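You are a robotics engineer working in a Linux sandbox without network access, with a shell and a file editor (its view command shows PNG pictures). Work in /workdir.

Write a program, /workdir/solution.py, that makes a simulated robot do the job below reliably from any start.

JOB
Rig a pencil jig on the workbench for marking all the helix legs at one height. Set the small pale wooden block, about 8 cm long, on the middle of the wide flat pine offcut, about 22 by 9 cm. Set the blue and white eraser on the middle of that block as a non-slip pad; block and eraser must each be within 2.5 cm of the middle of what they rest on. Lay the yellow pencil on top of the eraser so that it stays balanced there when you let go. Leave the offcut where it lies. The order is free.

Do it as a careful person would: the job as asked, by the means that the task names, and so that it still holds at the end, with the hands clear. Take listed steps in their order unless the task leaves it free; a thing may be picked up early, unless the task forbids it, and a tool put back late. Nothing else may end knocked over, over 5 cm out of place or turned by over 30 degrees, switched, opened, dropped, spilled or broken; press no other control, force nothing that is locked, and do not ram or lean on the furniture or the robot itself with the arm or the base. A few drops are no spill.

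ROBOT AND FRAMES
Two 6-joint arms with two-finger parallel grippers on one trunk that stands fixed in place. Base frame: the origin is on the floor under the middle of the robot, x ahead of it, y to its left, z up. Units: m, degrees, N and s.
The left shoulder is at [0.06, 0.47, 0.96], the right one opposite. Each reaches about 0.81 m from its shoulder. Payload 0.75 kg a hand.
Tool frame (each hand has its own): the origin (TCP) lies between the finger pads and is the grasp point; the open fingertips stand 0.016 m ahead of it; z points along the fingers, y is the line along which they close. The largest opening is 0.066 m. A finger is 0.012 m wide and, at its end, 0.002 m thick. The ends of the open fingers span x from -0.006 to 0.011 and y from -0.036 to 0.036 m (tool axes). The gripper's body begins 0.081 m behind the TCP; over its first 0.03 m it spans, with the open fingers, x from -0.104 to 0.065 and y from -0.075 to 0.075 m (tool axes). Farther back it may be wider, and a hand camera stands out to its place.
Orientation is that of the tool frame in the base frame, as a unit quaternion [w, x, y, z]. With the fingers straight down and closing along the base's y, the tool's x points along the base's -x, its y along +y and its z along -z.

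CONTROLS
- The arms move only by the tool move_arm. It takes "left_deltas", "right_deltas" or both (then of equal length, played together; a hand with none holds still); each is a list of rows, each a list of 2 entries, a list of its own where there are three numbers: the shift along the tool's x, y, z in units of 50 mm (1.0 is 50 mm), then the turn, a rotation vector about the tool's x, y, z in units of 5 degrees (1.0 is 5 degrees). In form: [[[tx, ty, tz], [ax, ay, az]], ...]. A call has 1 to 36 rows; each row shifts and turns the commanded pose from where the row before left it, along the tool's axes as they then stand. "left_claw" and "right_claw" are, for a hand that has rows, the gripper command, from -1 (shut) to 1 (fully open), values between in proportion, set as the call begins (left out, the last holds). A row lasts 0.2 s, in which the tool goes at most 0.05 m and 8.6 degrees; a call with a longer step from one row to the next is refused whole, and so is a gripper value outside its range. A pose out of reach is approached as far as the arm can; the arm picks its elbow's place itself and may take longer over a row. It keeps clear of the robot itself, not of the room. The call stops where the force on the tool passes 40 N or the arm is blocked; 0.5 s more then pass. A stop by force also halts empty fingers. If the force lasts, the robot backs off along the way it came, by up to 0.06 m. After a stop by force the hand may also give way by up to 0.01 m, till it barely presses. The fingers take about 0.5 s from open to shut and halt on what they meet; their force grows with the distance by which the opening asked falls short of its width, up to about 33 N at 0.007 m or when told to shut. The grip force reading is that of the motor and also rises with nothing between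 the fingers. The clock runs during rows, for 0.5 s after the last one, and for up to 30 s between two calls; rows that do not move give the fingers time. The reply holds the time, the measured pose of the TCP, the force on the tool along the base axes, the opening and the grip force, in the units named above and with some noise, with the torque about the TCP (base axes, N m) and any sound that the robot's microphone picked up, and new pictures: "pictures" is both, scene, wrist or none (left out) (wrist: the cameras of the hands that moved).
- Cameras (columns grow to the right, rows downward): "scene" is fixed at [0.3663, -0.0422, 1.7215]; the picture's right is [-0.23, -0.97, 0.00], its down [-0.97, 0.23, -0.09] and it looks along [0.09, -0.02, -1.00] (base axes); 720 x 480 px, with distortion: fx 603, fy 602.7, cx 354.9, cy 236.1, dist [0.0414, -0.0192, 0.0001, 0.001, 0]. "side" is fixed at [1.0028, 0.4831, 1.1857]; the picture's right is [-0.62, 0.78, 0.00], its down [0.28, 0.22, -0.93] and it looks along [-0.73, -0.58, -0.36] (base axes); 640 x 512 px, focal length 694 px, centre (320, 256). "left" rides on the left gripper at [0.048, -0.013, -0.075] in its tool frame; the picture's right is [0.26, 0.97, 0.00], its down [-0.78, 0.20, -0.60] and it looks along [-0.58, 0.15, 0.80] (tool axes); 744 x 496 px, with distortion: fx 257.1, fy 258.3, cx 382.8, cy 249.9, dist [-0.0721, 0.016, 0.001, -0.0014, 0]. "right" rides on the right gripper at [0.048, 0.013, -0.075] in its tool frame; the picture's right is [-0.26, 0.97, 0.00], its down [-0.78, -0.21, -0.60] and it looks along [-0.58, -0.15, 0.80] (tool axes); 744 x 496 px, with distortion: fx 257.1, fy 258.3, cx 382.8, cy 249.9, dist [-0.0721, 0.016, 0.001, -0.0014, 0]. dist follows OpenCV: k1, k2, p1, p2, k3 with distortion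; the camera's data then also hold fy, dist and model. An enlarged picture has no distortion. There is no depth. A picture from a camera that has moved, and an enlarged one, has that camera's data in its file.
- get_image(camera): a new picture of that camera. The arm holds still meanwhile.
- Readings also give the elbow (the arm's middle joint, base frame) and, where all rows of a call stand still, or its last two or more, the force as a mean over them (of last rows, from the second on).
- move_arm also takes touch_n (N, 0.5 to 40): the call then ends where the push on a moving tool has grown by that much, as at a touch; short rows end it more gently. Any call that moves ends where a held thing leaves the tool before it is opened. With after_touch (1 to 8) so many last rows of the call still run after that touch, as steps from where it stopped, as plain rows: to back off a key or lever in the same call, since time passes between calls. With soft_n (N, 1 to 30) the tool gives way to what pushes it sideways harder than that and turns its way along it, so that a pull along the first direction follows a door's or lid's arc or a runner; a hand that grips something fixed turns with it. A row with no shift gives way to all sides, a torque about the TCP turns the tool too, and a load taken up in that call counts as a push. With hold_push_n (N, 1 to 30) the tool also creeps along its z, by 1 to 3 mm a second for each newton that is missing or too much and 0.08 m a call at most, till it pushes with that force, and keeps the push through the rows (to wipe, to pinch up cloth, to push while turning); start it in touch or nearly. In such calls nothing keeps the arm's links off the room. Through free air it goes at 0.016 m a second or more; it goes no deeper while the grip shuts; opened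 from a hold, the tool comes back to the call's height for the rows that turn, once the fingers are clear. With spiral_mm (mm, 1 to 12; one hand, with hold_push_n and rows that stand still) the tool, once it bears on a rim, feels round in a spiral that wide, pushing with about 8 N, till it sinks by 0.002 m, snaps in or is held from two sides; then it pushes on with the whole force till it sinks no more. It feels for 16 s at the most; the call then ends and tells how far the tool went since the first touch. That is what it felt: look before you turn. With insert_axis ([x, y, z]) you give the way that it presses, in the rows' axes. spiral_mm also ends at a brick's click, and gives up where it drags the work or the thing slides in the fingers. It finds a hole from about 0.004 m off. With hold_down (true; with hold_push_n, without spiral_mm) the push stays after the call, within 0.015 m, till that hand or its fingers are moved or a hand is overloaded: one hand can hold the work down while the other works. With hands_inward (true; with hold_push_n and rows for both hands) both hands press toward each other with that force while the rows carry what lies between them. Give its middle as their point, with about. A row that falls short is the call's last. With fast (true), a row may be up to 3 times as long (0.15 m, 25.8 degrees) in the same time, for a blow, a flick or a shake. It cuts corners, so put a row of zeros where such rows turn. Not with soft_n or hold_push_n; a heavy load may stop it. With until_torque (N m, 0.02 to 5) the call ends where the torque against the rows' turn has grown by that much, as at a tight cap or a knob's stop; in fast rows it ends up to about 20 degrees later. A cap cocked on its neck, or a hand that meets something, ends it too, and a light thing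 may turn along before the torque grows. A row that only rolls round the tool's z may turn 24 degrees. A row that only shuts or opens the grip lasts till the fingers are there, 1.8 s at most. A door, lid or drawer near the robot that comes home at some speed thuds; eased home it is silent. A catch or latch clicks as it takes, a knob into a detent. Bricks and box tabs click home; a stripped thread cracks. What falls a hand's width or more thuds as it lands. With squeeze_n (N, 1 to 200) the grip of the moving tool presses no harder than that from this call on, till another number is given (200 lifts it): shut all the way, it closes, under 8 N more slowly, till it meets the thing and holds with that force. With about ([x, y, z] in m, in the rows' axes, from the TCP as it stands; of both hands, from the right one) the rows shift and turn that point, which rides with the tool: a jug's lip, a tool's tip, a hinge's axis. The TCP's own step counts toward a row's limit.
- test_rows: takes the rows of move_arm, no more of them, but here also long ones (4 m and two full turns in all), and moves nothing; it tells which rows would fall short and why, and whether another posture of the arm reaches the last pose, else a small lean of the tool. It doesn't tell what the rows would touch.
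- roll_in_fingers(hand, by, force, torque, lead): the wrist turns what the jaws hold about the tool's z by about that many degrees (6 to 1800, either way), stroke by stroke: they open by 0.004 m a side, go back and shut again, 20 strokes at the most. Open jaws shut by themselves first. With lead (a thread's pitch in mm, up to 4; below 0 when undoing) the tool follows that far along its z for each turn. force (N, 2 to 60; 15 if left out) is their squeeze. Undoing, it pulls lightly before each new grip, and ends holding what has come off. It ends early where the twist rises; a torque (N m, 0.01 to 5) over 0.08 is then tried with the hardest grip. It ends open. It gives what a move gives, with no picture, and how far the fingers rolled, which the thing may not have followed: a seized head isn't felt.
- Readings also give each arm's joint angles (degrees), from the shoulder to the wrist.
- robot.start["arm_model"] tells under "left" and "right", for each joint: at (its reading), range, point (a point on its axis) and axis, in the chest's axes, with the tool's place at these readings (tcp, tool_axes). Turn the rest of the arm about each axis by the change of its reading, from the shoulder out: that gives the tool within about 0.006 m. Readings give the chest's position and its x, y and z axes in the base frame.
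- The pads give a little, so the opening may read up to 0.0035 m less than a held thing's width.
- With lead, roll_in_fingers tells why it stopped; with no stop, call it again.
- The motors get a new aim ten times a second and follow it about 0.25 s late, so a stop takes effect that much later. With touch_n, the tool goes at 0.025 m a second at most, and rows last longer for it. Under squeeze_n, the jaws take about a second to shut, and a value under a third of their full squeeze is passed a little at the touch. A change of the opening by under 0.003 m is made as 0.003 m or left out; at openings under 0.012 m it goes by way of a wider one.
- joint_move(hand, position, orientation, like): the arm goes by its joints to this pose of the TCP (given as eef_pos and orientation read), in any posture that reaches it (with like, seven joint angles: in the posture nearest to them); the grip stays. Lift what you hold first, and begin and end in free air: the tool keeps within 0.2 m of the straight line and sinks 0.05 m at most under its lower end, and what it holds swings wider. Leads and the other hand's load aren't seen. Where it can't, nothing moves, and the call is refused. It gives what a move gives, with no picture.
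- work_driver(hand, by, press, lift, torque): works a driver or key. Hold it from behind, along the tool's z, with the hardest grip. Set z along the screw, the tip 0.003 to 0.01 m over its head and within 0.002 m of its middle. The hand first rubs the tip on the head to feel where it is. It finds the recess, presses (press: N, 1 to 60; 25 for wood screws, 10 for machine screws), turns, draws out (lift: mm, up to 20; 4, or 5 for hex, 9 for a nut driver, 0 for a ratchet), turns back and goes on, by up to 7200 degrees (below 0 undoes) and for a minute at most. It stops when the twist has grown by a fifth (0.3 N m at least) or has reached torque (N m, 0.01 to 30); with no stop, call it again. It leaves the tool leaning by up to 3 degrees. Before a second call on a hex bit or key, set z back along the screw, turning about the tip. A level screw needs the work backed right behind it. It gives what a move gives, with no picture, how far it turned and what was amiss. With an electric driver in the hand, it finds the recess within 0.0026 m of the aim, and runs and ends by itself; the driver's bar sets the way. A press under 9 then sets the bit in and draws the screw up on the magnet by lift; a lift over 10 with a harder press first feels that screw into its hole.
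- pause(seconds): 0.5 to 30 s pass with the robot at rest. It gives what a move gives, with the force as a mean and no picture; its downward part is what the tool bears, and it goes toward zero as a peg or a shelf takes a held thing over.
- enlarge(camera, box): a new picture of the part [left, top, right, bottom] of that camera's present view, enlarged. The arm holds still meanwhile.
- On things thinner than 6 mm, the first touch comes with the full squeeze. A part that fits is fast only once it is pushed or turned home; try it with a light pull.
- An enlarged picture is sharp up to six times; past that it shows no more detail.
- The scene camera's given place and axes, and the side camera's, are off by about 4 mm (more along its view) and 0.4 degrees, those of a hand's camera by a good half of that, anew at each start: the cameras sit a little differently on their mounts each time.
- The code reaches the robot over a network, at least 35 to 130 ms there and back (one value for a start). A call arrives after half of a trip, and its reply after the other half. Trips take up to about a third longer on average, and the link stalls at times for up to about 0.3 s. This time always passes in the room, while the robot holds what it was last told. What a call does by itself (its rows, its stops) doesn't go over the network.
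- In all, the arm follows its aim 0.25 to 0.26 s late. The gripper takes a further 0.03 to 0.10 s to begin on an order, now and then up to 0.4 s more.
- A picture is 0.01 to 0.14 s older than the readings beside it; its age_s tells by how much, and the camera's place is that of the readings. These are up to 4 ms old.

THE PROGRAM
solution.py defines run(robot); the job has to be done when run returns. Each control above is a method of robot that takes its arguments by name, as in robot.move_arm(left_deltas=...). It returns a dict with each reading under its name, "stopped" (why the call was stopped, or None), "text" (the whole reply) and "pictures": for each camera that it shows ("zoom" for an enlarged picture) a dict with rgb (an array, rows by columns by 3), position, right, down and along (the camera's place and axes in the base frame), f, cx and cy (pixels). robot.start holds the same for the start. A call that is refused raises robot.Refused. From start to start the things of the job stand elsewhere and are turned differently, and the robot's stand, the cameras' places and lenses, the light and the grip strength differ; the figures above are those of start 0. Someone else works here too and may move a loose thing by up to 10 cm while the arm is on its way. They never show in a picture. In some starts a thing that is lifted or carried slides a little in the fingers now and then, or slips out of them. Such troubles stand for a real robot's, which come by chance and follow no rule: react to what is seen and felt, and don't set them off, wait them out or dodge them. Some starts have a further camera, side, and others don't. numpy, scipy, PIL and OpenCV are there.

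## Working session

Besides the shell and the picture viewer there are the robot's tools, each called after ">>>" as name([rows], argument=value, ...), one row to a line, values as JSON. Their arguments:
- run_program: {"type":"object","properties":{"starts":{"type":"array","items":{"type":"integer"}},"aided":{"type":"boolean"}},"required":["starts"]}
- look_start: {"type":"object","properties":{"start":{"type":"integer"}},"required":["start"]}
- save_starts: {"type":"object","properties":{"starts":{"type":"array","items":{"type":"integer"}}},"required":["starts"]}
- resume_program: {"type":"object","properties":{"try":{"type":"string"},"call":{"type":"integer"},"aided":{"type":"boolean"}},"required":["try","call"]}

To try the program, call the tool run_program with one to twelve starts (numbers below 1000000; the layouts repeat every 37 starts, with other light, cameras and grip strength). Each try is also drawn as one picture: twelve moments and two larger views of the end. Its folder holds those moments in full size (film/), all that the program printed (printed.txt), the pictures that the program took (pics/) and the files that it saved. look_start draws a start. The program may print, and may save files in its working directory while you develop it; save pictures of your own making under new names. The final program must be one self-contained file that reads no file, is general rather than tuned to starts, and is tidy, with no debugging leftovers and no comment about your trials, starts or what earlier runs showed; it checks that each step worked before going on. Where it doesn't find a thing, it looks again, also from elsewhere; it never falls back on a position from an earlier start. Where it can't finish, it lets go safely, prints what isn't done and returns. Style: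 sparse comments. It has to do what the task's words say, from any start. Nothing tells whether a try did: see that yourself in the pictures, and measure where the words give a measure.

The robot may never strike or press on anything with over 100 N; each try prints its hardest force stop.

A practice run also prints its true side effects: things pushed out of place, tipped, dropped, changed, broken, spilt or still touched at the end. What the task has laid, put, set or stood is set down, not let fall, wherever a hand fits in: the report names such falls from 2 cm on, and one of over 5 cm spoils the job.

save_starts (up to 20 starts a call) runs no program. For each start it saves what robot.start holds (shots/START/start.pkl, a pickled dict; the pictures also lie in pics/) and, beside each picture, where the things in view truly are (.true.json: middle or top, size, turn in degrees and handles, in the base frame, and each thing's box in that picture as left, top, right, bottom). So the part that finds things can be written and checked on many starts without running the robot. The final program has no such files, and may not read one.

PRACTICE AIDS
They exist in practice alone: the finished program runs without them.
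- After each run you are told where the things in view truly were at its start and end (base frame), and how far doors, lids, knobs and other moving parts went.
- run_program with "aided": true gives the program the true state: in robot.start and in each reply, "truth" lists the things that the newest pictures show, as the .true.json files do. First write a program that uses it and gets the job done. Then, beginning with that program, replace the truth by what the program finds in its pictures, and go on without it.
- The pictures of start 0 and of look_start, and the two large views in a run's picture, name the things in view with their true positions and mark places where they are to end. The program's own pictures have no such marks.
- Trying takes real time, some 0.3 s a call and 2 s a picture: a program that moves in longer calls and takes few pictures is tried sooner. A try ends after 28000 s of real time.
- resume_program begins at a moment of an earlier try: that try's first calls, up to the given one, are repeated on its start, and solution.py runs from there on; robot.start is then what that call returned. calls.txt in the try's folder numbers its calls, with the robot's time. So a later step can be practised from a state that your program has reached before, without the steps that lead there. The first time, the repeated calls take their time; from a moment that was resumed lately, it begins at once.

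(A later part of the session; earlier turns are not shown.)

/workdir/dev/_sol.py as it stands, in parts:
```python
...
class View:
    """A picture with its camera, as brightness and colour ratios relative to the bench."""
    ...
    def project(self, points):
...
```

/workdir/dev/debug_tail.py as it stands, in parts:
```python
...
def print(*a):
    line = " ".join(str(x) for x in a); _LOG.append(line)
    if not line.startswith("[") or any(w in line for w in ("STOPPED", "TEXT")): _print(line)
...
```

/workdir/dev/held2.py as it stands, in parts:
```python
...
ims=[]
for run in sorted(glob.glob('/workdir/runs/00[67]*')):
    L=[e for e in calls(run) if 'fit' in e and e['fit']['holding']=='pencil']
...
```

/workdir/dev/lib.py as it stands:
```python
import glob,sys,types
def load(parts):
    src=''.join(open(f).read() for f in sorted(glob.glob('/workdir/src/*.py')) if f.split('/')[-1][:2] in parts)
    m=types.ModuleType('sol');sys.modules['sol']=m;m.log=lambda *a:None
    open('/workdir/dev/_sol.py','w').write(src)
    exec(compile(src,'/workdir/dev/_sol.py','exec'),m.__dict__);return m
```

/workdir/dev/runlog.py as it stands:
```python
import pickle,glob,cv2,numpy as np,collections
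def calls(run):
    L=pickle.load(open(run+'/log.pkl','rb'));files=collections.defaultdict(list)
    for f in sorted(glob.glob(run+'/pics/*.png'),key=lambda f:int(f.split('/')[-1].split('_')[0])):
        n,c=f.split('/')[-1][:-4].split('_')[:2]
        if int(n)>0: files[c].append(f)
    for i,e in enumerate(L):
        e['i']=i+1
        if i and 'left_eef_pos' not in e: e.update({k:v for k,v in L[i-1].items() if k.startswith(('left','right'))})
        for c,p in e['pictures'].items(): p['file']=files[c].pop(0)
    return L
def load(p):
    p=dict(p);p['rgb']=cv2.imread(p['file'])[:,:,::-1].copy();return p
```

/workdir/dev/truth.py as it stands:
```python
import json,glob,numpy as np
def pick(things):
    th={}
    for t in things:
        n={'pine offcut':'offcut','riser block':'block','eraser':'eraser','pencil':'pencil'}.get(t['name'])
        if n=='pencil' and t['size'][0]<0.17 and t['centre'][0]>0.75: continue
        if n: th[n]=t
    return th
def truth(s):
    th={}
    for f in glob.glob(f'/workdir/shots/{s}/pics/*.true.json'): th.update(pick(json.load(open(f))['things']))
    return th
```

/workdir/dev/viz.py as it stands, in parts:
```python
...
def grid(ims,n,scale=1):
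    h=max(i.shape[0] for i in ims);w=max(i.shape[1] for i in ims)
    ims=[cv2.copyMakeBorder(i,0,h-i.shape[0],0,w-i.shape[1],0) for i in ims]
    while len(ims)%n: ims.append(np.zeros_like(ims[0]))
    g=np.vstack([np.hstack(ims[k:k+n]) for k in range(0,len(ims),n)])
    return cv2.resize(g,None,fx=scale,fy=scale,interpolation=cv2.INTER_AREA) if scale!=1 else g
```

View /workdir/dev/o.png

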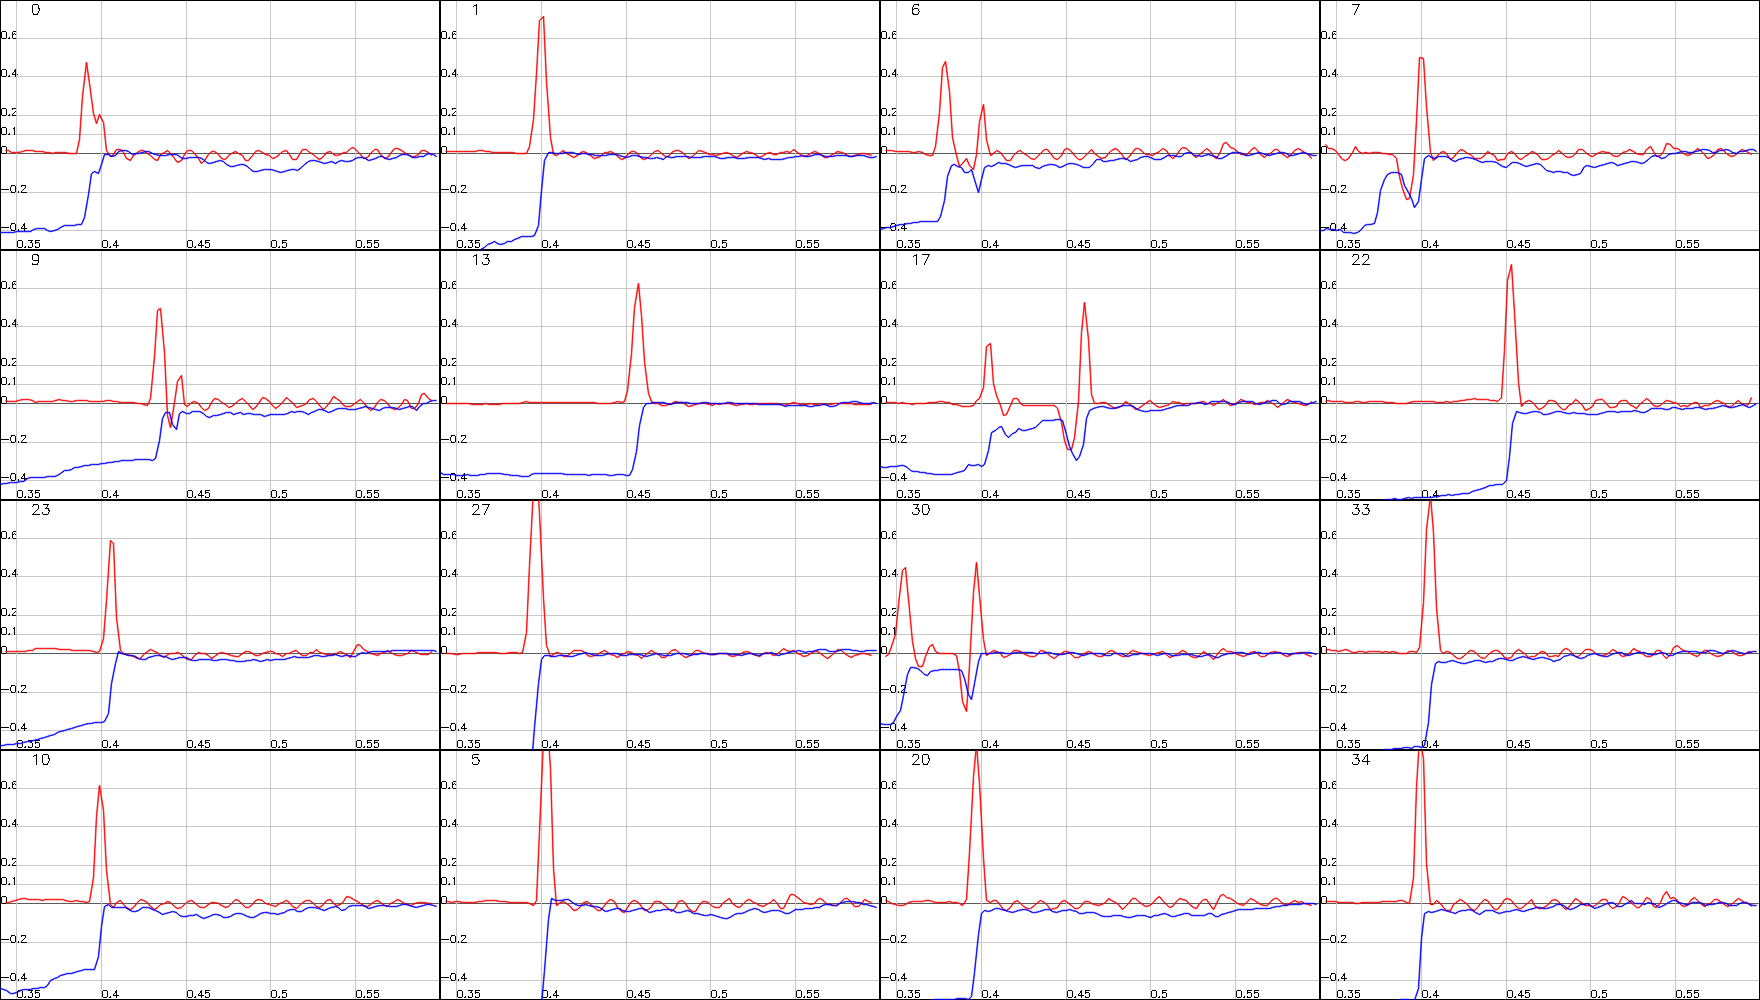

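```bash
cd /workdir; for s in 13 14 20; do echo == $s; grep -E "SURVEY|guess|find|PLAN|Trouble|STOPPED" runs/008_start$s/log.txt | cut -c1-260 | awk '/SURVEY/{n++} {print} n>'$([ $s = 13 ] && echo 6 || echo 7)'{exit}' | tail -48; done
```

```text
== 13
[139 201]   find None -inf
[139 201]   guess offcut 0.13
[139 201]   find None -inf
[142 204]   find None -inf
[142 204]   find eraser 1.04
[142 204]   guess offcut 0.22
[142 204]   find None -inf
[143 209] SURVEY eraser [0.532 0.086 0.806] 29 on bench [-5, 18, -57] | pencil [0.605 0.308 0.804] 5 on bench [7, -6, 1] | block [0.566 0.024 0.819] 112 on bench [27, -44, -19]
Trouble: can't see the offcut.
[144 209]   find pencil 0.44
[144 209]   find eraser 1.48
[144 209]   guess offcut 0.17
[144 209]   find None -inf
[144 209]   guess block 0.3
[144 209]   find None -inf
[144 209]   find eraser 1.48
[144 209]   find pencil 0.44
[145 209]   find None -inf
[145 209]   find eraser 0.88
[145 209]   guess offcut 0.21
[145 209]   find None -inf
[145 209]   guess block 0.28
[145 209]   find None -inf
[148 215]   find pencil 0.59
[148 215]   find eraser 0.89
[148 215]   guess offcut 0.19
[148 215]   find None -inf
[148 215]   guess block 0.44
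[148 215]   find None -inf
[151 218]   find None -inf
[151 218]   find eraser 1.33
[151 218]   guess offcut 0.29
[151 218]   find None -inf
[151 218]   guess block 0.4
[151 218]   find None -inf
[155 226]   find None -inf
[155 226]   find None -inf
[155 226]   guess offcut 0.08
[155 226]   find None -inf
[155 226]   guess block 0.22
[155 226]   find None -inf
[158 230]   find None -inf
[158 230]   find eraser 1.0
[158 230]   guess offcut 0.22
[158 230]   find None -inf
[158 230]   guess block 0.39
[158 230]   find None -inf
[159 235] SURVEY eraser [0.532 0.087 0.806] 29 on bench [-5, 19, -57] | pencil [0.605 0.308 0.804] 5 on bench [7, -6, 1]
== 14
[196 239] PLAN pencil right heading 45 skew 0 tilt 43 0.036 -> [ 0.455 -0.075  0.8  ] 105.0 False cross -58
Trouble: the pencil isn't where it was.
[201 253]   find pencil 0.67
[201 253]   find None -inf
[201 253]   guess offcut 0.96
[201 253]   find offcut 0.76
[201 253]   guess block 0.37
[201 253]   find None -inf
[201 253]   find None -inf
[201 253]   find pencil 0.68
[202 253]   find None -inf
[202 253]   find eraser 0.94
[202 253]   guess block 0.67
[202 253]   find block 0.54
[202 253]   find eraser 0.94
[202 253] SURVEY offcut [0.582 0.015 0.81 ] 163 on bench [4, -3, 1] | pencil [ 0.584 -0.005  0.823] 45 on offcut [5, -23, -49] | block [ 0.636 -0.067  0.819] 163 on bench [56, -86, -19] | eraser [0.563 0.21  0.806] 45 on bench [-19, 188, -57]
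[202 253] PLAN pencil right heading 45 skew 0 tilt 43 0.036 -> [ 0.455 -0.075  0.8  ] 105.0 False cross -58
Trouble: the pencil isn't where it was.
[207 265]   find pencil 0.67
[207 265]   find None -inf
[207 265]   guess offcut 0.97
[207 265]   find offcut 0.76
[207 265]   guess block 0.38
[207 265]   find None -inf
[207 265]   find None -inf
[207 265]   find pencil 0.68
[208 265]   find None -inf
[208 265]   find eraser 0.94
[208 265]   guess block 0.67
[208 265]   find block 0.54
[208 265]   find eraser 0.94
[208 265] SURVEY offcut [0.582 0.015 0.81 ] 163 on bench [4, -3, 1] | pencil [ 0.584 -0.005  0.823] 45 on offcut [5, -23, -49] | block [ 0.636 -0.067  0.819] 163 on bench [56, -86, -19] | eraser [0.563 0.21  0.806] 45 on bench [-19, 188, -57]
[208 265] PLAN pencil right heading 45 skew 0 tilt 37 0.036 -> [ 0.455 -0.075  0.8  ] 105.0 False cross -58
Trouble: the pencil isn't where it was.
[213 278]   find pencil 0.67
[213 278]   find None -inf
[213 278]   guess offcut 0.97
[213 278]   find offcut 0.76
[213 278]   guess block 0.38
[213 278]   find None -inf
[213 278]   find None -inf
[213 278]   find pencil 0.68
[214 278]   find None -inf
[214 278]   find eraser 0.94
[214 278]   guess block 0.68
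[214 278]   find block 0.54
[214 278]   find eraser 0.94
[214 278] SURVEY offcut [0.582 0.015 0.81 ] 163 on bench [4, -3, 1] | pencil [ 0.584 -0.005  0.823] 45 on offcut [5, -23, -49] | block [ 0.636 -0.067  0.819] 163 on bench [56, -86, -19] | eraser [0.563 0.21  0.806] 45 on bench [-19, 188, -57]
== 20
[281 317]   find pencil 0.7
[281 317]   find eraser 0.98
[281 317]   find eraser 1.08
[282 322] SURVEY offcut [0.576 0.135 0.81 ] 6 on bench [-3, -2, 1] | pencil [0.576 0.131 0.823] 158 on offcut [0, 0, -49] | block [0.667 0.09  0.819] 6 on bench [90, -47, -19] | eraser [0.613 0.135 0.825] 160 on offcut [34, 4, -38]
[282 322] PLAN pencil left heading 13 skew 35 tilt 31 0.036 -> [0.58  0.275 0.8  ] -30.0 False cross -36
Trouble: the pencil isn't where it was.
[288 335]   find pencil 0.66
[288 335]   find None -inf
[288 335]   guess offcut 1.02
[288 335]   find offcut 0.79
[288 335]   guess block 0.44
[288 335]   find None -inf
[288 335]   find None -inf
[288 335]   find pencil 0.68
[289 335]   find pencil 0.54
[289 335]   find None -inf
[289 335]   guess block 0.57
[289 335]   find block 0.54
[289 335]   find None -inf
[292 339]   find None -inf
[292 339]   find None -inf
[292 339]   find None -inf
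[295 342]   find pencil 0.57
[295 342]   find eraser 0.94
[295 342]   find eraser 1.09
[296 347] SURVEY offcut [0.576 0.135 0.81 ] 6 on bench [-3, -2, 1] | pencil [0.576 0.131 0.823] 158 on offcut [0, 0, -49] | block [0.667 0.09  0.819] 6 on bench [90, -47, -19] | eraser [0.612 0.135 0.825] 159 on offcut [33, 4, -38]
[296 347] PLAN pencil left heading 13 skew 35 tilt 31 0.036 -> [0.58  0.275 0.8  ] -30.0 False cross -36
Trouble: the pencil isn't where it was.
[302 359]   find pencil 0.66
[302 359]   find None -inf
[302 359]   guess offcut 1.02
[302 359]   find offcut 0.79
[302 359]   guess block 0.44
[302 359]   find None -inf
[302 359]   find None -inf
[302 359]   find pencil 0.68
[303 359]   find pencil 0.54
[303 359]   find None -inf
[303 359]   guess block 0.6
[303 359]   find block 0.54
[303 359]   find None -inf
[306 363]   find None -inf
[306 363]   find None -inf
[306 363]   find None -inf
[309 366]   find pencil 0.56
[309 366]   find None -inf
[309 366]   find eraser 1.09
[310 371] SURVEY offcut [0.576 0.135 0.81 ] 6 on bench [-3, -2, 1] | pencil [0.576 0.131 0.823] 158 on offcut [0, 0, -49] | block [0.667 0.09  0.819] 6 on bench [90, -47, -19] | eraser [0.613 0.136 0.825] 158 on offcut [34, 5, -38]
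```

```bash
cd /workdir/dev; cat > crops.py <<'E'
from runlog import *
from viz import grid
from truth import pick
import lib,sys
S=lib.load(['00','10','20'])
ims=[]
for a in sys.argv[1:]:
    run,idx=a.split(':');idx=[int(i) for i in idx.split(',')]
    L=calls('/workdir/runs/'+run)
    c0=[pick(e['truth'])['offcut']['centre'] for e in L if 'offcut' in pick(e.get('truth') or [])][0]
    for e in L:
        if e['i'] in idx:
            c,p=list(e['pictures'].items())[0];im=cv2.imread(p['file'])
            if c in('scene','side'):
                u,v=S.View(load(p)).project(np.array(c0)+[0,0,.03]).astype(int)
                im=cv2.resize(cv2.getRectSubPix(im,(200,200),(float(u),float(v))),None,fx=3,fy=3,interpolation=cv2.INTER_CUBIC)
            else:
                k=600/max(im.shape[:2]);im=cv2.resize(im,None,fx=k,fy=k,interpolation=cv2.INTER_AREA);im=cv2.copyMakeBorder(im,0,600-im.shape[0],0,600-im.shape[1],0)
            cv2.putText(im,f"{run} {e['i']} {c}",(5,im.shape[0]-8),0,.7,(0,0,255),2);ims.append(im)
cv2.imwrite('/workdir/dev/o.png',grid(ims,min(3,len(ims)),1))
E
python crops.py 008_start13:144,145,151 008_start14:201,202 008_start20:288,289,295; grep -n SURVEY ../runs/008_start13/log.txt | head -7 | cut -c1-250
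```

```text
11:[3 6] SURVEY offcut [0.544 0.07  0.81 ] 130 on bench [6, -2, 1] | block [ 0.619 -0.077  0.819] -0 on bench [5, -2, 0] | eraser [ 0.63  -0.125  0.806] 360 on bench [5, -1, 0] | pencil [0.606 0.308 0.804] 5 on bench [8, -6, 1]
63:[44 59] SURVEY offcut [0.544 0.07  0.81 ] 130 on bench [6, -2, 1] | block [ 0.577 -0.011  0.838] 129 on offcut [38, -79, 0] | eraser [ 0.63  -0.125  0.806] 360 on bench [5, -1, 0] | pencil [0.605 0.308 0.804] 5 on bench [7, -6, 1]
78:[49 72] SURVEY offcut [0.544 0.07  0.81 ] 130 on bench [6, -2, 1] | block [0.544 0.064 0.838] 35 on offcut [5, -4, 0] | eraser [ 0.63  -0.125  0.806] 360 on bench [5, -1, 0] | pencil [0.605 0.308 0.804] 5 on bench [7, -6, 1]
172:[111 158] SURVEY eraser [0.532 0.086 0.806] 29 on bench [-5, 18, -57] | pencil [0.605 0.308 0.804] 5 on bench [7, -6, 1] | block [0.532 0.081 0.819] 84 on bench [-7, 13, -19]
216:[127 184] SURVEY eraser [0.532 0.086 0.806] 29 on bench [-5, 18, -57] | pencil [0.605 0.308 0.804] 5 on bench [7, -6, 1] | block [0.566 0.024 0.819] 113 on bench [27, -44, -19]
260:[143 209] SURVEY eraser [0.532 0.086 0.806] 29 on bench [-5, 18, -57] | pencil [0.605 0.308 0.804] 5 on bench [7, -6, 1] | block [0.566 0.024 0.819] 112 on bench [27, -44, -19]
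310:[159 235] SURVEY eraser [0.532 0.087 0.806] 29 on bench [-5, 19, -57] | pencil [0.605 0.308 0.804] 5 on bench [7, -6, 1]
```

View /workdir/dev/o.png

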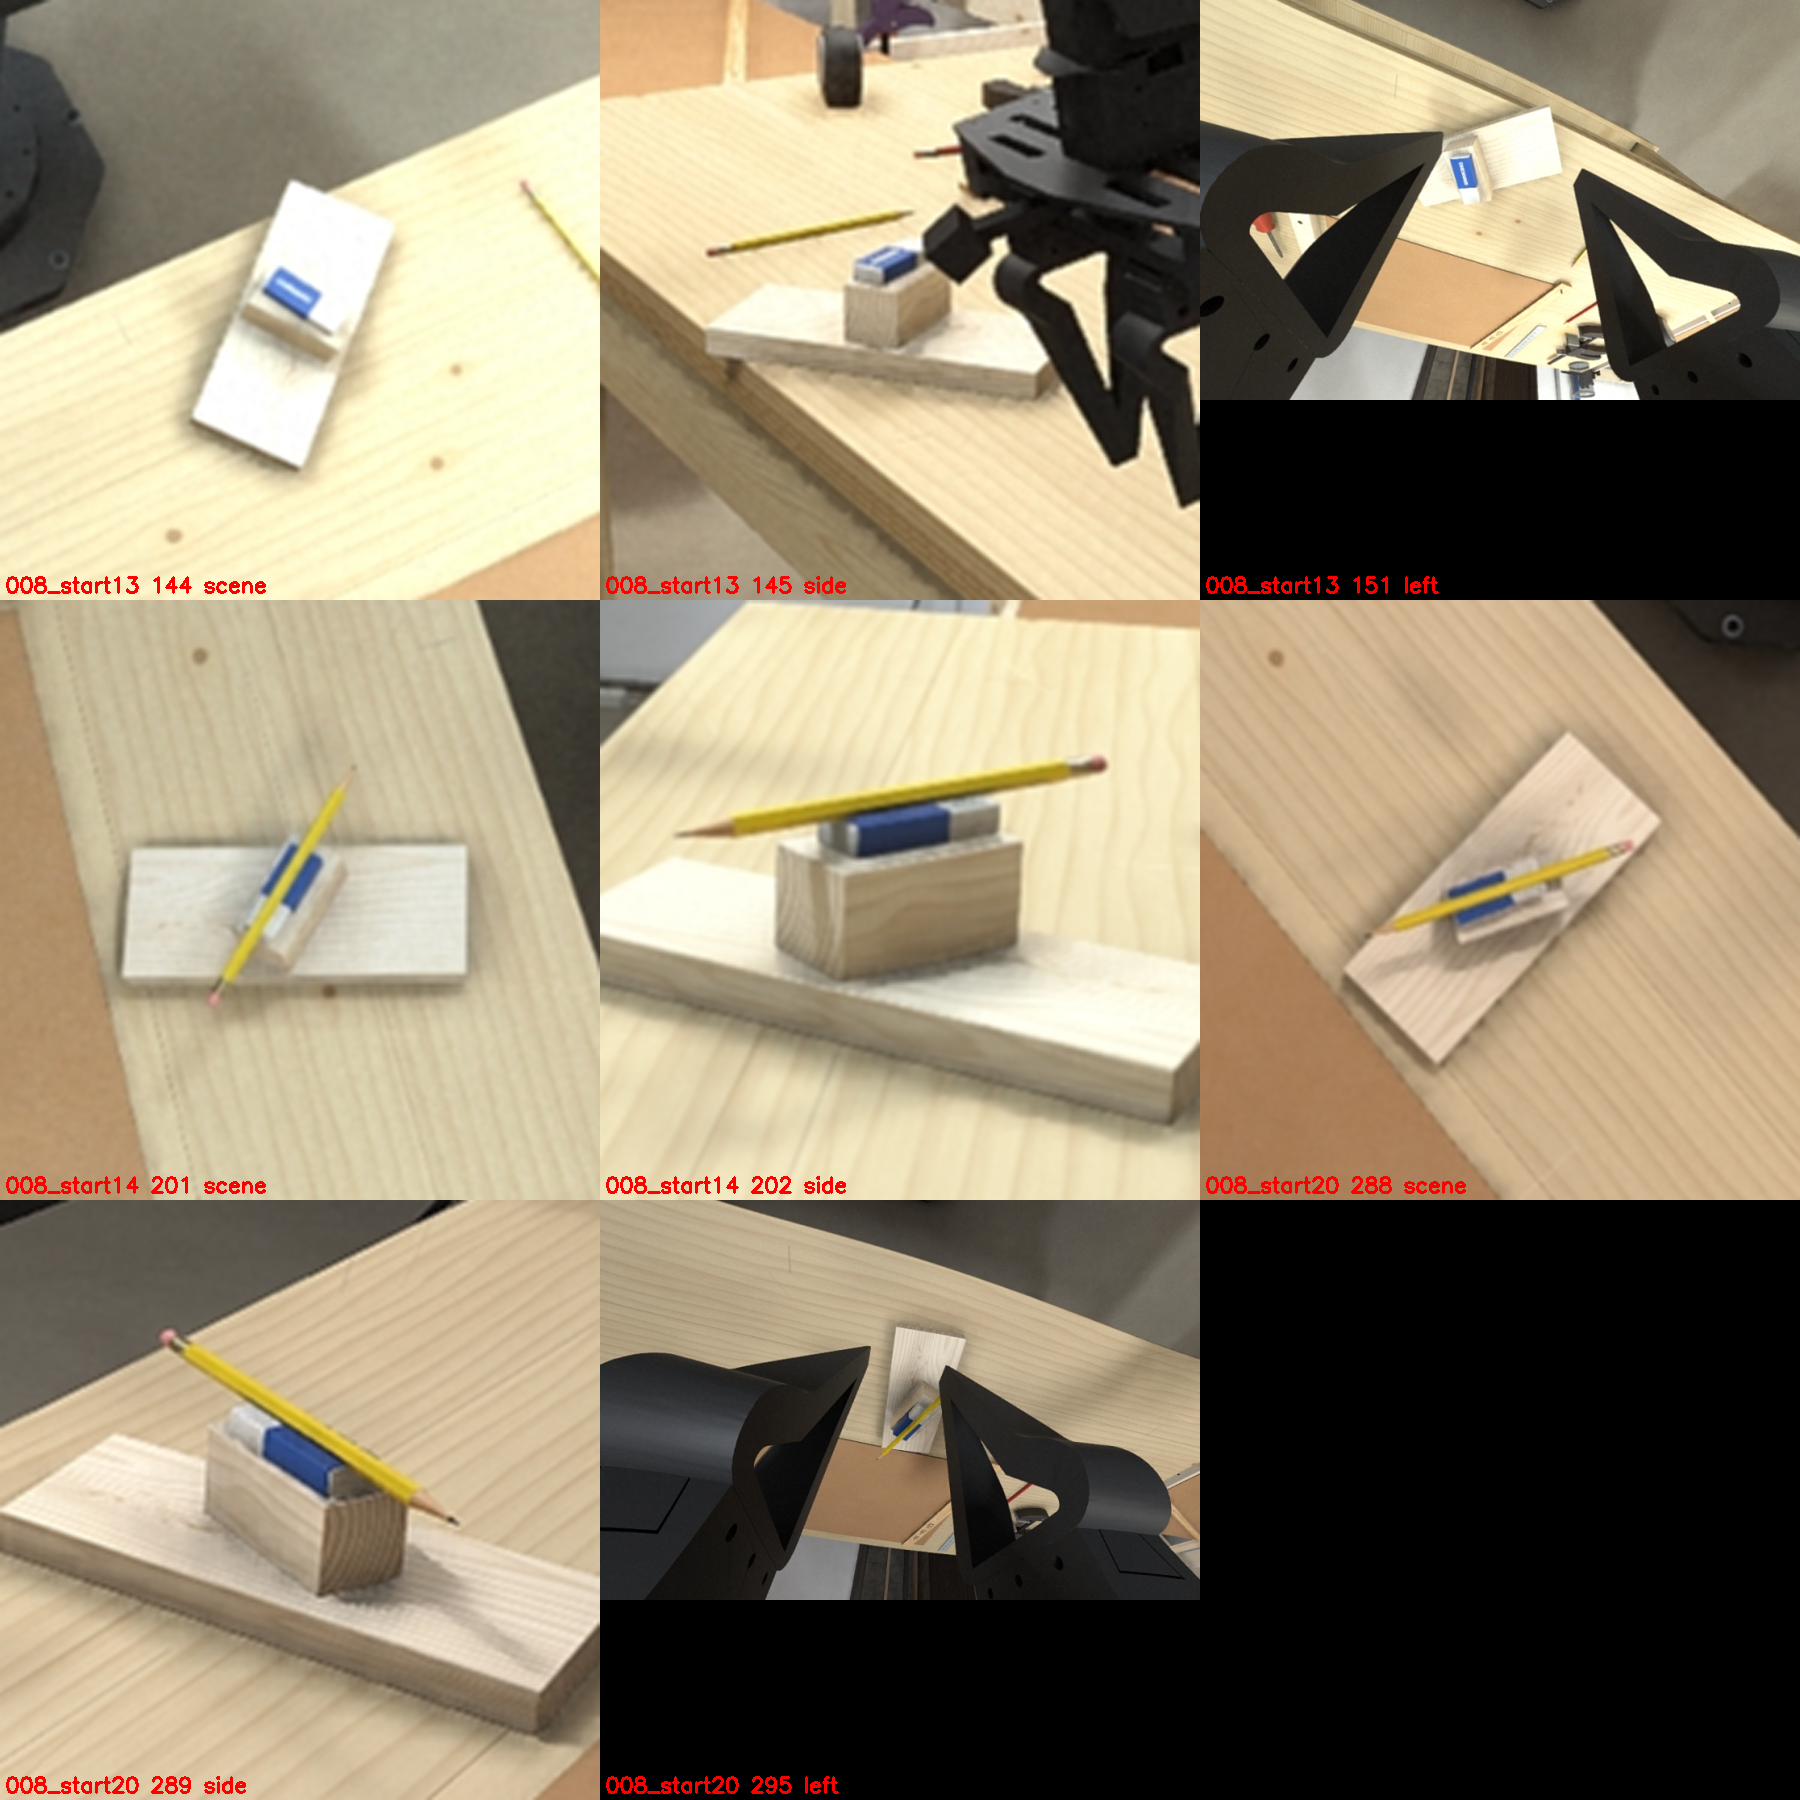

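```bash
cd /workdir; awk -F'[][ ]' '$2>=104 && $2<=127' runs/008_start16/log.txt | grep -v -E "guess|find" | cut -c1-230; echo;  grep -E "PLAN pencil|grip|contact|SURVEY" runs/008_start16/log.txt | tail -22| cut -c1-250; echo; awk -F'[][ ]' '$2>=100 && $2<=150' runs/008_start19/log.txt | grep -v -E "guess|find" | cut -c1-230
```

```text
[104 129]   ease -0.1 [-0.15 -1.9   0.56  0.39 -0.91 -0.15] [1.8, 2.9, -5.0]
[104 129]   release [1.8 1.1 6.8]
[105 129]   true before release eraser [0.503, -0.082, 0.864] [0.062, 0.022, 0.012]
[107 133]   go right err [-0.5  1.5 -1.9] reach 0.544 lag [-0.42 -2.6   0.49  0.34 -0.89 -0.23] sag [-0.18 -0.95  0.37  0.24 -0.7   0.11] [-1.2, -0.3, -9.9] 0.0382
[108 134]   go right err [0.7 0.3 0.6] reach 0.556 lag [-0.37 -2.71  0.59  0.25 -0.86 -0.23] sag [-0.26 -1.41  0.68  0.21 -0.91 -0.11] [-0.7, 0.1, -8.5] 0.0382
[109 138]   go right err [-2.4  2.   5.2] reach 0.337 lag [-0.19 -0.67  0.37 -0.47 -0.02  0.32] sag [-0.23 -1.52  0.87  0.15 -0.98 -0.11] [14.2, -1.3, 2.4] 0.0382
[111 138] SURVEY offcut [ 0.5   -0.079  0.81 ] 25 on bench [7, 3, 1] | block [ 0.505 -0.076  0.838] 15 on offcut [7, 3, 0] | eraser [ 0.51  -0.08   0.863] 14 on block [7, 3, 0] | pencil [0.484 0.065 0.804] 173 on bench [5, 4, 1]
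[111 138]   cost 7.0382426176731645
[111 138] PLAN pencil right heading 21 skew 28 tilt 43 0.036 -> [ 0.5098 -0.0795  0.869 ] 15.0 True cross 1
[113 148]   go right err [ 0.2 -1.3 -4.4] reach 0.558 lag [-0.01 -0.14  0.3   0.02 -0.77  0.31] sag [-0.11 -0.29  0.33 -0.32 -0.19  0.22] [-5.0, -10.8, 1.5] 0.0351
[114 148] LOOK pencil rot [ 1.3 -2.8  0.1] t [-6.9  4.  -0.7] off 0.70 blo 0.63 era 0.57 pen 0.60 
[115 150]   go right err [-0.7 -1.2 -8.6] reach 0.570 lag [-0.32 -0.08  0.18 -0.27 -0.92  0.78] sag [-0.14 -0.63  0.55 -0.13 -0.64  0.35] [-13.6, -23.1, 2.5] 0.0351
[116 150] LOOK pencil rot [ 0.3 -2.8 -0.5] t [-6.1  6.3 -2.2] off 0.68 blo nan era 0.56 pen 0.58 
[117 152]   go right err [ 0.6 -1.1 -2.9] reach 0.567 lag [ 0.11 -0.08  1.18 -0.53 -1.11  0.99] sag [-0.16 -1.07  0.57 -0.12 -0.75  0.66] [2.6, 3.0, 5.7] 0.0351
[118 152] LOOK pencil rot [-0.3 -2.9 -0.6] t [-5.9  7.2 -2.5] off nan blo nan era 0.48 pen 0.50 
[119 154]   go right err [ 0.2 -0.5 -2.6] reach 0.566 lag [ 0.13 -0.17  1.11 -0.33 -0.97  0.62] sag [-0.05 -1.26  0.78 -0.38 -0.94  0.87] [3.5, 6.3, 4.7] 0.0351
[120 154] LOOK pencil rot [ 0.1 -2.7 -0.5] t [-5.6  7.4 -2.3] off nan blo nan era nan pen 0.49 
[121 155]   lower [ 0.3 -0.8 21.8] [ 0.14 -0.14  1.04 -0.45 -0.96  0.73] [0.5, -2.1, 4.3]
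[122 156]   lower [ 0.3 -0.6 21.3] [ 0.13 -0.02  1.03 -0.4  -1.01  0.82] [-2.7, -4.1, 7.5]
[123 157]   lower [ 0.4 -0.2 21.3] [ 0.12  0.06  1.27 -0.62 -1.27  1.09] [-4.9, -7.2, 9.5]
[124 158]   lower [ 0.4 -0.1 21.2] [ 0.06  0.19  1.34 -0.49 -1.51  1.08] [-8.8, -13.7, 10.4]
[124 158]   contact 3.8
[125 161]   grip 0.0081 [1.2 1.7 5. ]
[126 162] STOPPED stopped in row 4 (right hand): the held thing left the tool; the commanded pose is now the measured one
[127 165]   go right err [-1.1 -0.7 -4.5] reach 0.582 lag [-0.04 -1.55 -0.56 -0.01 -0.07 -0.17] sag [0. 0. 0. 0. 0. 0.] [-1.6, -2.6, -9.7] 0.0

[59 79] SURVEY offcut [ 0.5   -0.079  0.81 ] 25 on bench [7, 3, 1] | block [ 0.505 -0.076  0.838] 15 on offcut [7, 3, 0] | eraser [ 0.461 -0.179  0.806] 357 on bench [7, 3, 0] | pencil [0.484 0.065 0.804] 173 on bench [5, 4, 1]
[74 98]   contact 5.3
[85 109]   grip 0.0211 [0.9 1.5 6.4]
[97 123]   contact 5.6
[111 138] SURVEY offcut [ 0.5   -0.079  0.81 ] 25 on bench [7, 3, 1] | block [ 0.505 -0.076  0.838] 15 on offcut [7, 3, 0] | eraser [ 0.51  -0.08   0.863] 14 on block [7, 3, 0] | pencil [0.484 0.065 0.804] 173 on bench [5, 4, 1]
[111 138] PLAN pencil right heading 21 skew 28 tilt 43 0.036 -> [ 0.5098 -0.0795  0.869 ] 15.0 True cross 1
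[124 158]   contact 3.8
[125 161]   grip 0.0081 [1.2 1.7 5. ]
[130 170] SURVEY offcut [ 0.5   -0.079  0.81 ] 25 on bench [7, 3, 1] | block [ 0.505 -0.076  0.838] 15 on offcut [7, 3, 0] | eraser [ 0.51  -0.08   0.863] 14 on block [7, 3, 0] | pencil [0.485 0.063 0.804] 177 on bench [5, 3, 1]
[130 170] PLAN pencil right heading 18 skew 21 tilt 43 0.036 -> [ 0.5099 -0.0796  0.869 ] 15.0 True cross 1
[145 192]   contact 3.6
[146 195]   grip 0.0086 [1.3 1.3 3.9]
[151 204] SURVEY offcut [ 0.5   -0.079  0.81 ] 25 on bench [7, 3, 1] | block [ 0.505 -0.076  0.838] 15 on offcut [7, 3, 0] | eraser [ 0.51  -0.08   0.863] 14 on block [7, 3, 0] | pencil [0.486 0.061 0.804] 8 on bench [5, 4, 1]
[151 204] PLAN pencil right heading 29 skew 21 tilt 37 0.036 -> [ 0.5099 -0.0796  0.869 ] 15.0 True cross 1
[166 227]   contact 4.5
[167 229]   grip 0.0083 [4.1 1.9 4.9]
[172 238] SURVEY offcut [ 0.5   -0.079  0.81 ] 25 on bench [7, 3, 1] | block [ 0.505 -0.076  0.838] 15 on offcut [7, 3, 0] | eraser [ 0.51  -0.08   0.863] 14 on block [7, 3, 0] | pencil [0.487 0.058 0.804] 15 on bench [5, 3, 1]
[172 238] PLAN pencil right heading 29 skew 14 tilt 37 0.036 -> [ 0.5099 -0.0796  0.869 ] 15.0 True cross 1
[187 260]   contact 4.0
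[188 263]   grip 0.0081 [ 2.9 -0.3  3.4]
[201 278]   contact 6.0
[216 294] SURVEY offcut [ 0.5   -0.079  0.81 ] 25 on bench [7, 3, 1] | block [ 0.505 -0.076  0.838] 15 on offcut [6, 3, 0] | eraser [ 0.511 -0.079  0.863] 14 on block [7, 3, 0] | pencil [ 0.506 -0.081  0.873] 14 on eraser [6, 3, 1]

[101 116]   go right err [-0.5 -0.4  1.4] reach 0.549 lag [ 0.06 -1.82 -0.94 -0.19  0.44  0.14] sag [ 0.07 -0.99  0.02  0.04 -0.17 -0.01] [-2.3, -1.1, -8.2] 0.038
[102 117]   go right err [-1.2 -2.5  0.7] reach 0.555 lag [ 0.07 -1.14 -2.38 -0.07  1.29  0.38] sag [ 0.13 -0.75 -0.54 -0.24  0.27  0.18] [-0.4, 0.5, -8.8] 0.038
[103 121]   go right err [ 3.6  1.1 11.1] reach 0.337 lag [ 0.25 -0.82 -0.13 -0.86  0.5   0.51] sag [ 0.14 -0.24 -1.98 -0.06  1.12  0.26] [13.5, -2.6, 2.2] 0.038
[105 121] SURVEY offcut [ 0.536 -0.052  0.81 ] 8 on bench [3, -4, 1] | block [ 0.537 -0.05   0.838] 41 on offcut [3, -4, 0] | eraser [ 0.534 -0.049  0.863] 46 on block [2, -3, 0] | pencil [0.497 0.113 0.804] 85 on bench [3, -2, 1]
[105 121]   cost 10.047543206552723
[105 121] PLAN pencil right heading 57 skew -28 tilt 43 0.036 -> [ 0.5339 -0.049   0.869 ] 45.0 True cross -1
[107 129]   go right err [-5.   2.9 -1.9] reach 0.575 lag [-0.25  0.27 -0.32  0.83 -0.08 -0.52] sag [ 0.3  -0.11 -0.53 -0.71  0.65  0.48] [-18.4, -22.9, -1.5] 0.0351
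[108 129] LOOK pencil rot [ 0.9  3.1 -2. ] t [-1.6 -0.7  0.5] off 0.66 blo nan era nan pen 0.47 
[109 132]   go right err [-1.9 -2.6 -9.6] reach 0.582 lag [ 0.05  0.73 -1.34  0.44 -0.06 -0.1 ] sag [-0.13 -0.31 -0.17  0.68  0.09 -0.4 ] [-16.6, -23.7, 2.7] 0.0351
[110 132] LOOK pencil rot [ 0.6  2.2 -2.4] t [-2.8  1.3  0.2] off 0.73 blo nan era nan pen 0.45 
[111 134]   go right err [-0.6  1.3 -1.7] reach 0.583 lag [-0.02  0.33 -0.48  0.16 -0.63 -0.07] sag [-0.11 -0.5  -0.94  0.59  0.1  -0.22] [-16.2, -23.5, 3.8] 0.0351
[112 134] LOOK pencil rot [ 1.8  2.5 -1.5] t [-3.1 -4.1 -0.7] off nan blo nan era nan pen 0.62 
[113 136]   go right err [ 3.  -1.7 -1.3] reach 0.578 lag [-0.06 -2.45  0.23  0.73 -0.61 -0.38] sag [-0.14 -0.82 -0.42  0.31 -0.46 -0.19] [20.7, 28.8, -7.5] 0.0351
[114 136] LOOK pencil rot [ 1.7  2.3 -1.6] t [-1.7 -4.2 -1.1] off 0.74 blo nan era nan pen 0.61 
[115 137]   lower [ 0.6 -1.3 24.3] [-0.05  0.45 -0.34  0.64  0.02 -0.22] [4.9, 5.7, 4.5]
[116 138]   lower [-0.  -1.7 20.1] [-0.08  0.31 -0.47  0.85 -0.02 -0.57] [-13.8, -17.6, 4.7]
[117 138]   lower [ 0.4 -1.3 20.1] [-0.04  0.34 -0.25  0.75 -0.35 -0.31] [-19.6, -24.8, 6.9]
[118 139]   lower [ 1.  -0.8 20.4] [ 0.01  0.4  -0.11  0.64 -0.51 -0.21] [-17.8, -23.1, 6.8]
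[119 140]   lower [ 1.4 -0.5 20.4] [-0.02  0.51 -0.06  1.11 -0.69 -0.68] [-18.1, -23.9, 7.7]
[119 140]   contact 2.6
[120 142] STOPPED stopped in row 4 (right hand): the held thing left the tool; the commanded pose is now the measured one
[120 142]   grip 0.0 [1.7 3.8 8.1]
[122 147]   go right err [-0.1 -1.5 -5.9] reach 0.587 lag [ 0.02 -1.5  -1.03  0.03  0.35  0.36] sag [0. 0. 0. 0. 0. 0.] [0.3, -0.3, -7.6] 0.0359
[123 152]   go right err [2.  1.4 4.2] reach 0.337 lag [ 0.95 -0.94 -0.87 -1.94  0.65  1.4 ] sag [ 0.02 -0.13 -0.63  0.11  0.18  0.24] [2.2, 0.9, -8.9] 0.0359
[125 152] SURVEY offcut [ 0.536 -0.052  0.81 ] 8 on bench [3, -4, 1] | block [ 0.537 -0.05   0.838] 41 on offcut [3, -4, 0] | eraser [ 0.534 -0.049  0.863] 46 on block [2, -3, 0] | pencil [0.494 0.115 0.804] 83 on bench [3, -2, 1]
[125 152]   cost 9.435082380497716
[125 152] PLAN pencil right heading 62 skew -21 tilt 46 0.036 -> [ 0.5339 -0.049   0.869 ] 52.5 True cross 6
[127 161]   go right err [-7.   4.6  7.4] reach 0.568 lag [-0.04  1.12 -0.71  0.38  0.18 -0.09] sag [ 0.79 -0.23 -0.53 -1.79  0.48  1.28] [-17.7, -22.4, -1.7] 0.0359
[128 161] LOOK pencil rot [-1.5 -1.4  0.2] t [-9.   4.   2.9] off 0.37 blo nan era nan pen 0.50 
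[129 163]   go right err [-2.1  1.  -5.8] reach 0.575 lag [ 0.13  0.8  -0.23  0.09 -0.53  0.48] sag [ 0.12  0.15 -0.4   0.23  0.2   0.03] [-16.7, -21.9, 3.5] 0.0359
[130 163] LOOK pencil rot [-1.1 -0.7  1.2] t [-4.8  0.5  2.9] off nan blo nan era nan pen 0.54 
[131 165]   go right err [ 0.5  1.1 -4.7] reach 0.573 lag [-0.08  0.31  1.07  0.54 -0.53 -0.23] sag [ 0.03 -0.26 -0.06  0.24 -0.36  0.36] [5.5, 7.0, 4.0] 0.0359
[132 165] LOOK pencil rot [ 0.3 -1.1  1.8] t [-4.9 -4.4  2.6] off nan blo nan era nan pen 0.61 
[133 166]   go right err [ 0.4 -0.9  0.3] reach 0.569 lag [-0.13 -1.87  0.53  0.58 -0.03 -0.27] sag [-0.02 -0.75  0.67  0.51 -0.36 -0.11] [19.9, 25.6, -7.2] 0.0359
[134 166] LOOK pencil rot [ 0.5 -1.3  1.8] t [-3.4 -5.   2.1] off nan blo nan era nan pen 0.61 
[135 168]   lower [-1.5 -1.3 25.7] [-0.09  0.79  0.3   0.58 -0.72 -0.24] [-15.5, -20.6, 3.3]
[136 168]   lower [-1. -1. 25.] [-0.11  0.87  0.15  0.76 -0.56 -0.39] [-10.1, -13.9, 6.0]
[137 169]   lower [-0.7 -0.4 24. ] [-0.12  0.88  0.11  0.62 -0.41 -0.34] [-9.3, -12.2, 5.0]
[138 170]   lower [-0.4  0.1 23.7] [-0.18  1.02  0.    0.97 -0.24 -0.77] [-5.2, -5.6, 5.3]
[139 171]   lower [-1.  -0.4 18.6] [-0.17  0.81 -0.16  0.69 -0.17 -0.49] [-16.8, -20.2, 6.0]
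[140 172]   lower [-1.   0.3 18.2] [-0.18  0.79  0.19  0.69 -0.61 -0.42] [-13.4, -14.7, 3.9]
[141 172]   lower [-0.9  0.5 18.1] [-0.21  0.97  0.12  0.86 -0.6  -0.6 ] [-11.8, -12.4, 5.4]
[142 173]   lower [-0.3  0.5 18. ] [-0.15  1.17 -0.01  0.63 -0.48 -0.42] [-13.1, -14.3, 5.9]
[142 173]   contact 0.7
[143 176]   grip 0.0061 [0.2 2.6 0.9]
[144 179]   go right err [-0.4 -1.6 -1.1] reach 0.579 lag [-0.14 -1.72 -0.6   0.23  0.09  0.14] sag [ 0.01 -0.59  0.34  0.46 -0.06 -0.15] [-1.0, -1.4, -9.1] 0.0061
[145 181]   go right err [-3.1  0.7  5.9] reach 0.497 lag [-0.23 -0.79 -0.95 -1.58  0.68  1.46] sag [ 0.02 -0.45 -0.2   0.38 -0.07  0.02] [16.6, 13.3, -3.0] 0.0061
[146 181] LOOK eraser rot [ 1.3 -3.9 -1. ] t [-6.8 -8.   3. ] off 0.58 blo nan era 0.50 held [ 13.1   6.1 -19.4] [0.18  0.008 0.007]
[147 183]   go right err [1.  0.3 0.2] reach 0.487 lag [-0.17  1.22 -0.04 -0.98 -0.08  0.86] sag [-0.07  0.17 -0.89 -1.43  0.51  1.34] [-1.6, -1.0, 4.3] 0.0061
[148 183] LOOK eraser rot [ 2.6 -3.4 -1. ] t [-0.6 -6.1 -1.1] off 0.63 blo 0.67 era 0.48 held [ 12.1   6.7 -19.4] [0.18  0.008 0.007]
[149 185]   go right err [ 1.3 -0.1 -1.4] reach 0.487 lag [-0.14  1.04  0.05 -1.02  0.26  0.89] sag [-0.03  0.06 -0.44 -1.13  0.09  0.98] [2.9, 2.0, 5.9] 0.0061
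[150 185] SLIDE [-0.3  0.5 -0. ] q 0.49 true [-2.  1. 17.]
```

```bash
cd /workdir; awk -F'[][ ]' '$2>=332 && $2<=346' runs/008_start20/log.txt | grep -v -E "guess|find" | cut -c1-230; echo; grep -h SLIDE runs/008*/log.txt; grep -h -A0 -E "grip 0.00" runs/008*/log.txt;  grep -h "  go" runs/008*/log.txt | sed 's/.*err \[//; s/\].*//' | python -c "
import sys,numpy as np
E=np.array([[float(x) for x in l.split()] for l in sys.stdin]);print(len(E),np.sqrt((E**2).mean(0)),np.percentile(abs(E),[90,99],axis=0))"
```

```text
[333 415]   go left err [-3.5 -4.8 -0.5] reach 0.533 lag [-0.06  0.79 -0.69  0.25  0.02  0.23] sag [-0.78  0.41 -0.86  1.14  0.7  -1.05] [-18.4, 15.5, -3.9] 0.0356
[334 415] LOOK pencil rot [ 1.7  1.2 -0.2] t [ 5.8  5.2 -0.4] off 0.78 blo 0.05 era 0.00 pen 0.37 
[335 417]   go left err [-0.1 -2.1 -7.8] reach 0.539 lag [ 0.34  0.05  0.26 -0.61 -0.84  0.83] sag [-0.22  0.21 -0.52  0.4   0.19  0.11] [-20.1, 13.0, 0.0] 0.0356
[336 417] LOOK pencil rot [1.6 1.4 1.5] t [ 5.8  5.6 -1.6] off 0.76 blo 0.05 era 0.01 pen 0.25 
[337 419]   go left err [ 5.8 -3.2 10.8] reach 0.536 lag [ 0.17  0.85  1.88 -0.14 -0.79 -0.28] sag [ 0.18 -0.6   0.19 -0.46 -0.67  0.71] [7.4, -5.3, 14.3] 0.0358
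[338 420]   go left err [ 5.3 -2.4 10.5] reach 0.536 lag [-0.1   1.63  1.87 -0.52  0.8  -0.41] sag [ 0.07 -0.37  1.48 -0.18 -0.64 -0.16] [20.1, -11.0, 16.7] 0.0355
[339 422]   go left err [ 3.7 -1.7 10.6] reach 0.536 lag [-0.19  2.57  1.63 -0.64  1.86 -0.87] sag [ 0.06  0.4   1.48 -0.47  0.63 -0.29] [12.5, -7.9, 18.1] 0.0355
[340 422] LOOK pencil rot [1.8 1.4 1.7] t [ 6.3  6.1 -2. ] off 0.75 blo 0.14 era 0.01 pen 0.26 
[341 424]   go left err [ 2.8 -2.  25.7] reach 0.534 lag [ 0.04  4.79  2.27 -0.84  0.59 -0.59] sag [-0.03  1.34  1.38 -0.49  1.69 -0.75] [7.4, -5.8, 34.8] 0.0356
[342 425] STOPPED stopped in row 5 (left hand): the force on the tool passed its limit at 40 N (the readings are from after the stop); the commanded pose is now the measured one
[342 425]   go left err [ 3.1 -2.8 26.1] reach 0.534 lag [0. 0. 0. 0. 0. 0.] sag [0. 0. 0. 0. 0. 0.] [-7.4, 4.2, 0.0] 0.0355
[343 427]   go left err [ 6.6 -3.8 25.7] reach 0.534 lag [ 0.16  3.31  0.69 -0.69  0.59  0.15] sag [0. 0. 0. 0. 0. 0.] [-2.8, 0.7, 22.2] 0.0356
[344 429]   go left err [ 6.9 -3.5 25.7] reach 0.534 lag [ 0.16  5.3   1.22 -0.94  1.11 -0.68] sag [ 0.07  2.08  0.29 -0.54  0.46  0.06] [-18.4, 11.0, 27.9] 0.0355
[345 431]   go left err [ -8.6   4.4 -55. ] reach 0.554 lag [ 0.16 -1.49 -0.68 -0.5   0.39  0.23] sag [ 0.04  4.07  0.82 -0.79  0.94 -0.56] [0.9, -0.5, -8.3] 0.0356
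[346 433]   go left err [-0.7  0.7 -1.1] reach 0.554 lag [ 0.01 -1.45 -0.86  0.15  0.26 -0.2 ] sag [ 0.04 -0.28 -0.28 -0.52  0.51  0.11] [3.8, -2.5, -6.2] 0.0356

[178 221] SLIDE [-4.4  0.6  0. ] q 0.69 true [-4.9  0.7 20. ]
[171 203] SLIDE [-3.9 -1.4 -0. ] q 0.68 true [-5.8 -0.7 19. ]
[195 272] SLIDE [-5.2 -3.2 -0. ] q 0.69 true [-4.4 -0.9 16. ]
[178 216] SLIDE [-0.5 -1.6 -0. ] q 0.46 true [-1.2 -1.6 21. ]
[150 185] SLIDE [-0.3  0.5 -0. ] q 0.49 true [-2.  1. 17.]
[248 285] SLIDE [-3.2  0.   0. ] q nan true [-1.8 -0.8 23. ]
[132 170] SLIDE [ 0.   0.4 -0. ] q 0.41 true [-1.  -0.1 19. ]
[244 322] SLIDE [-2.2  0.5  0. ] q 0.70 true [ 1.6  1.2 20. ]
[198 222] SLIDE [-1.9 -0.2 -0. ] q 0.59 true [-1.  -0.3 24. ]
[221 266] SLIDE [ 2.7  3.6 -0. ] q 0.67 true [ 5.2  2.2 21. ]
[121 148]   grip 0.0064 [ 0.3 -5.3 -4.1]
--
[171 212]   grip 0.0064 [ 1.4  3.2 -1.2]
--
[164 195]   grip 0.0067 [ 3.4 -2.   0.8]
--
[125 161]   grip 0.0081 [1.2 1.7 5. ]
--
[146 195]   grip 0.0086 [1.3 1.3 3.9]
--
[167 229]   grip 0.0083 [4.1 1.9 4.9]
--
[188 263]   grip 0.0081 [ 2.9 -0.3  3.4]
--
[124 146]   grip 0.0066 [ 2.2  3.2 -5.6]
--
[171 206]   grip 0.0066 [ 2.4 -0.1 -2.9]
--
[143 176]   grip 0.0061 [0.2 2.6 0.9]
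--
[186 214]   grip 0.0067 [ 0.  -3.3 -5. ]
--
[241 276]   grip 0.0067 [ 1.2 -5.3 -5. ]
--
[125 158]   grip 0.0077 [ 4.7  1.6 -0. ]
--
[189 249]   grip 0.0067 [ 1.7 -2.1 -0.5]
--
[237 311]   grip 0.0067 [-0.9 -3.3 -0.6]
--
[191 214]   grip 0.0067 [ 2.3 -3.7 -2.7]
--
[214 257]   grip 0.0067 [ 2.   6.1 -3.8]
849 [2.03035562 1.98177503 4.99666555] [[ 3.2    3.1    6.52 ]
 [ 6.804  7.26  23.252]]
```

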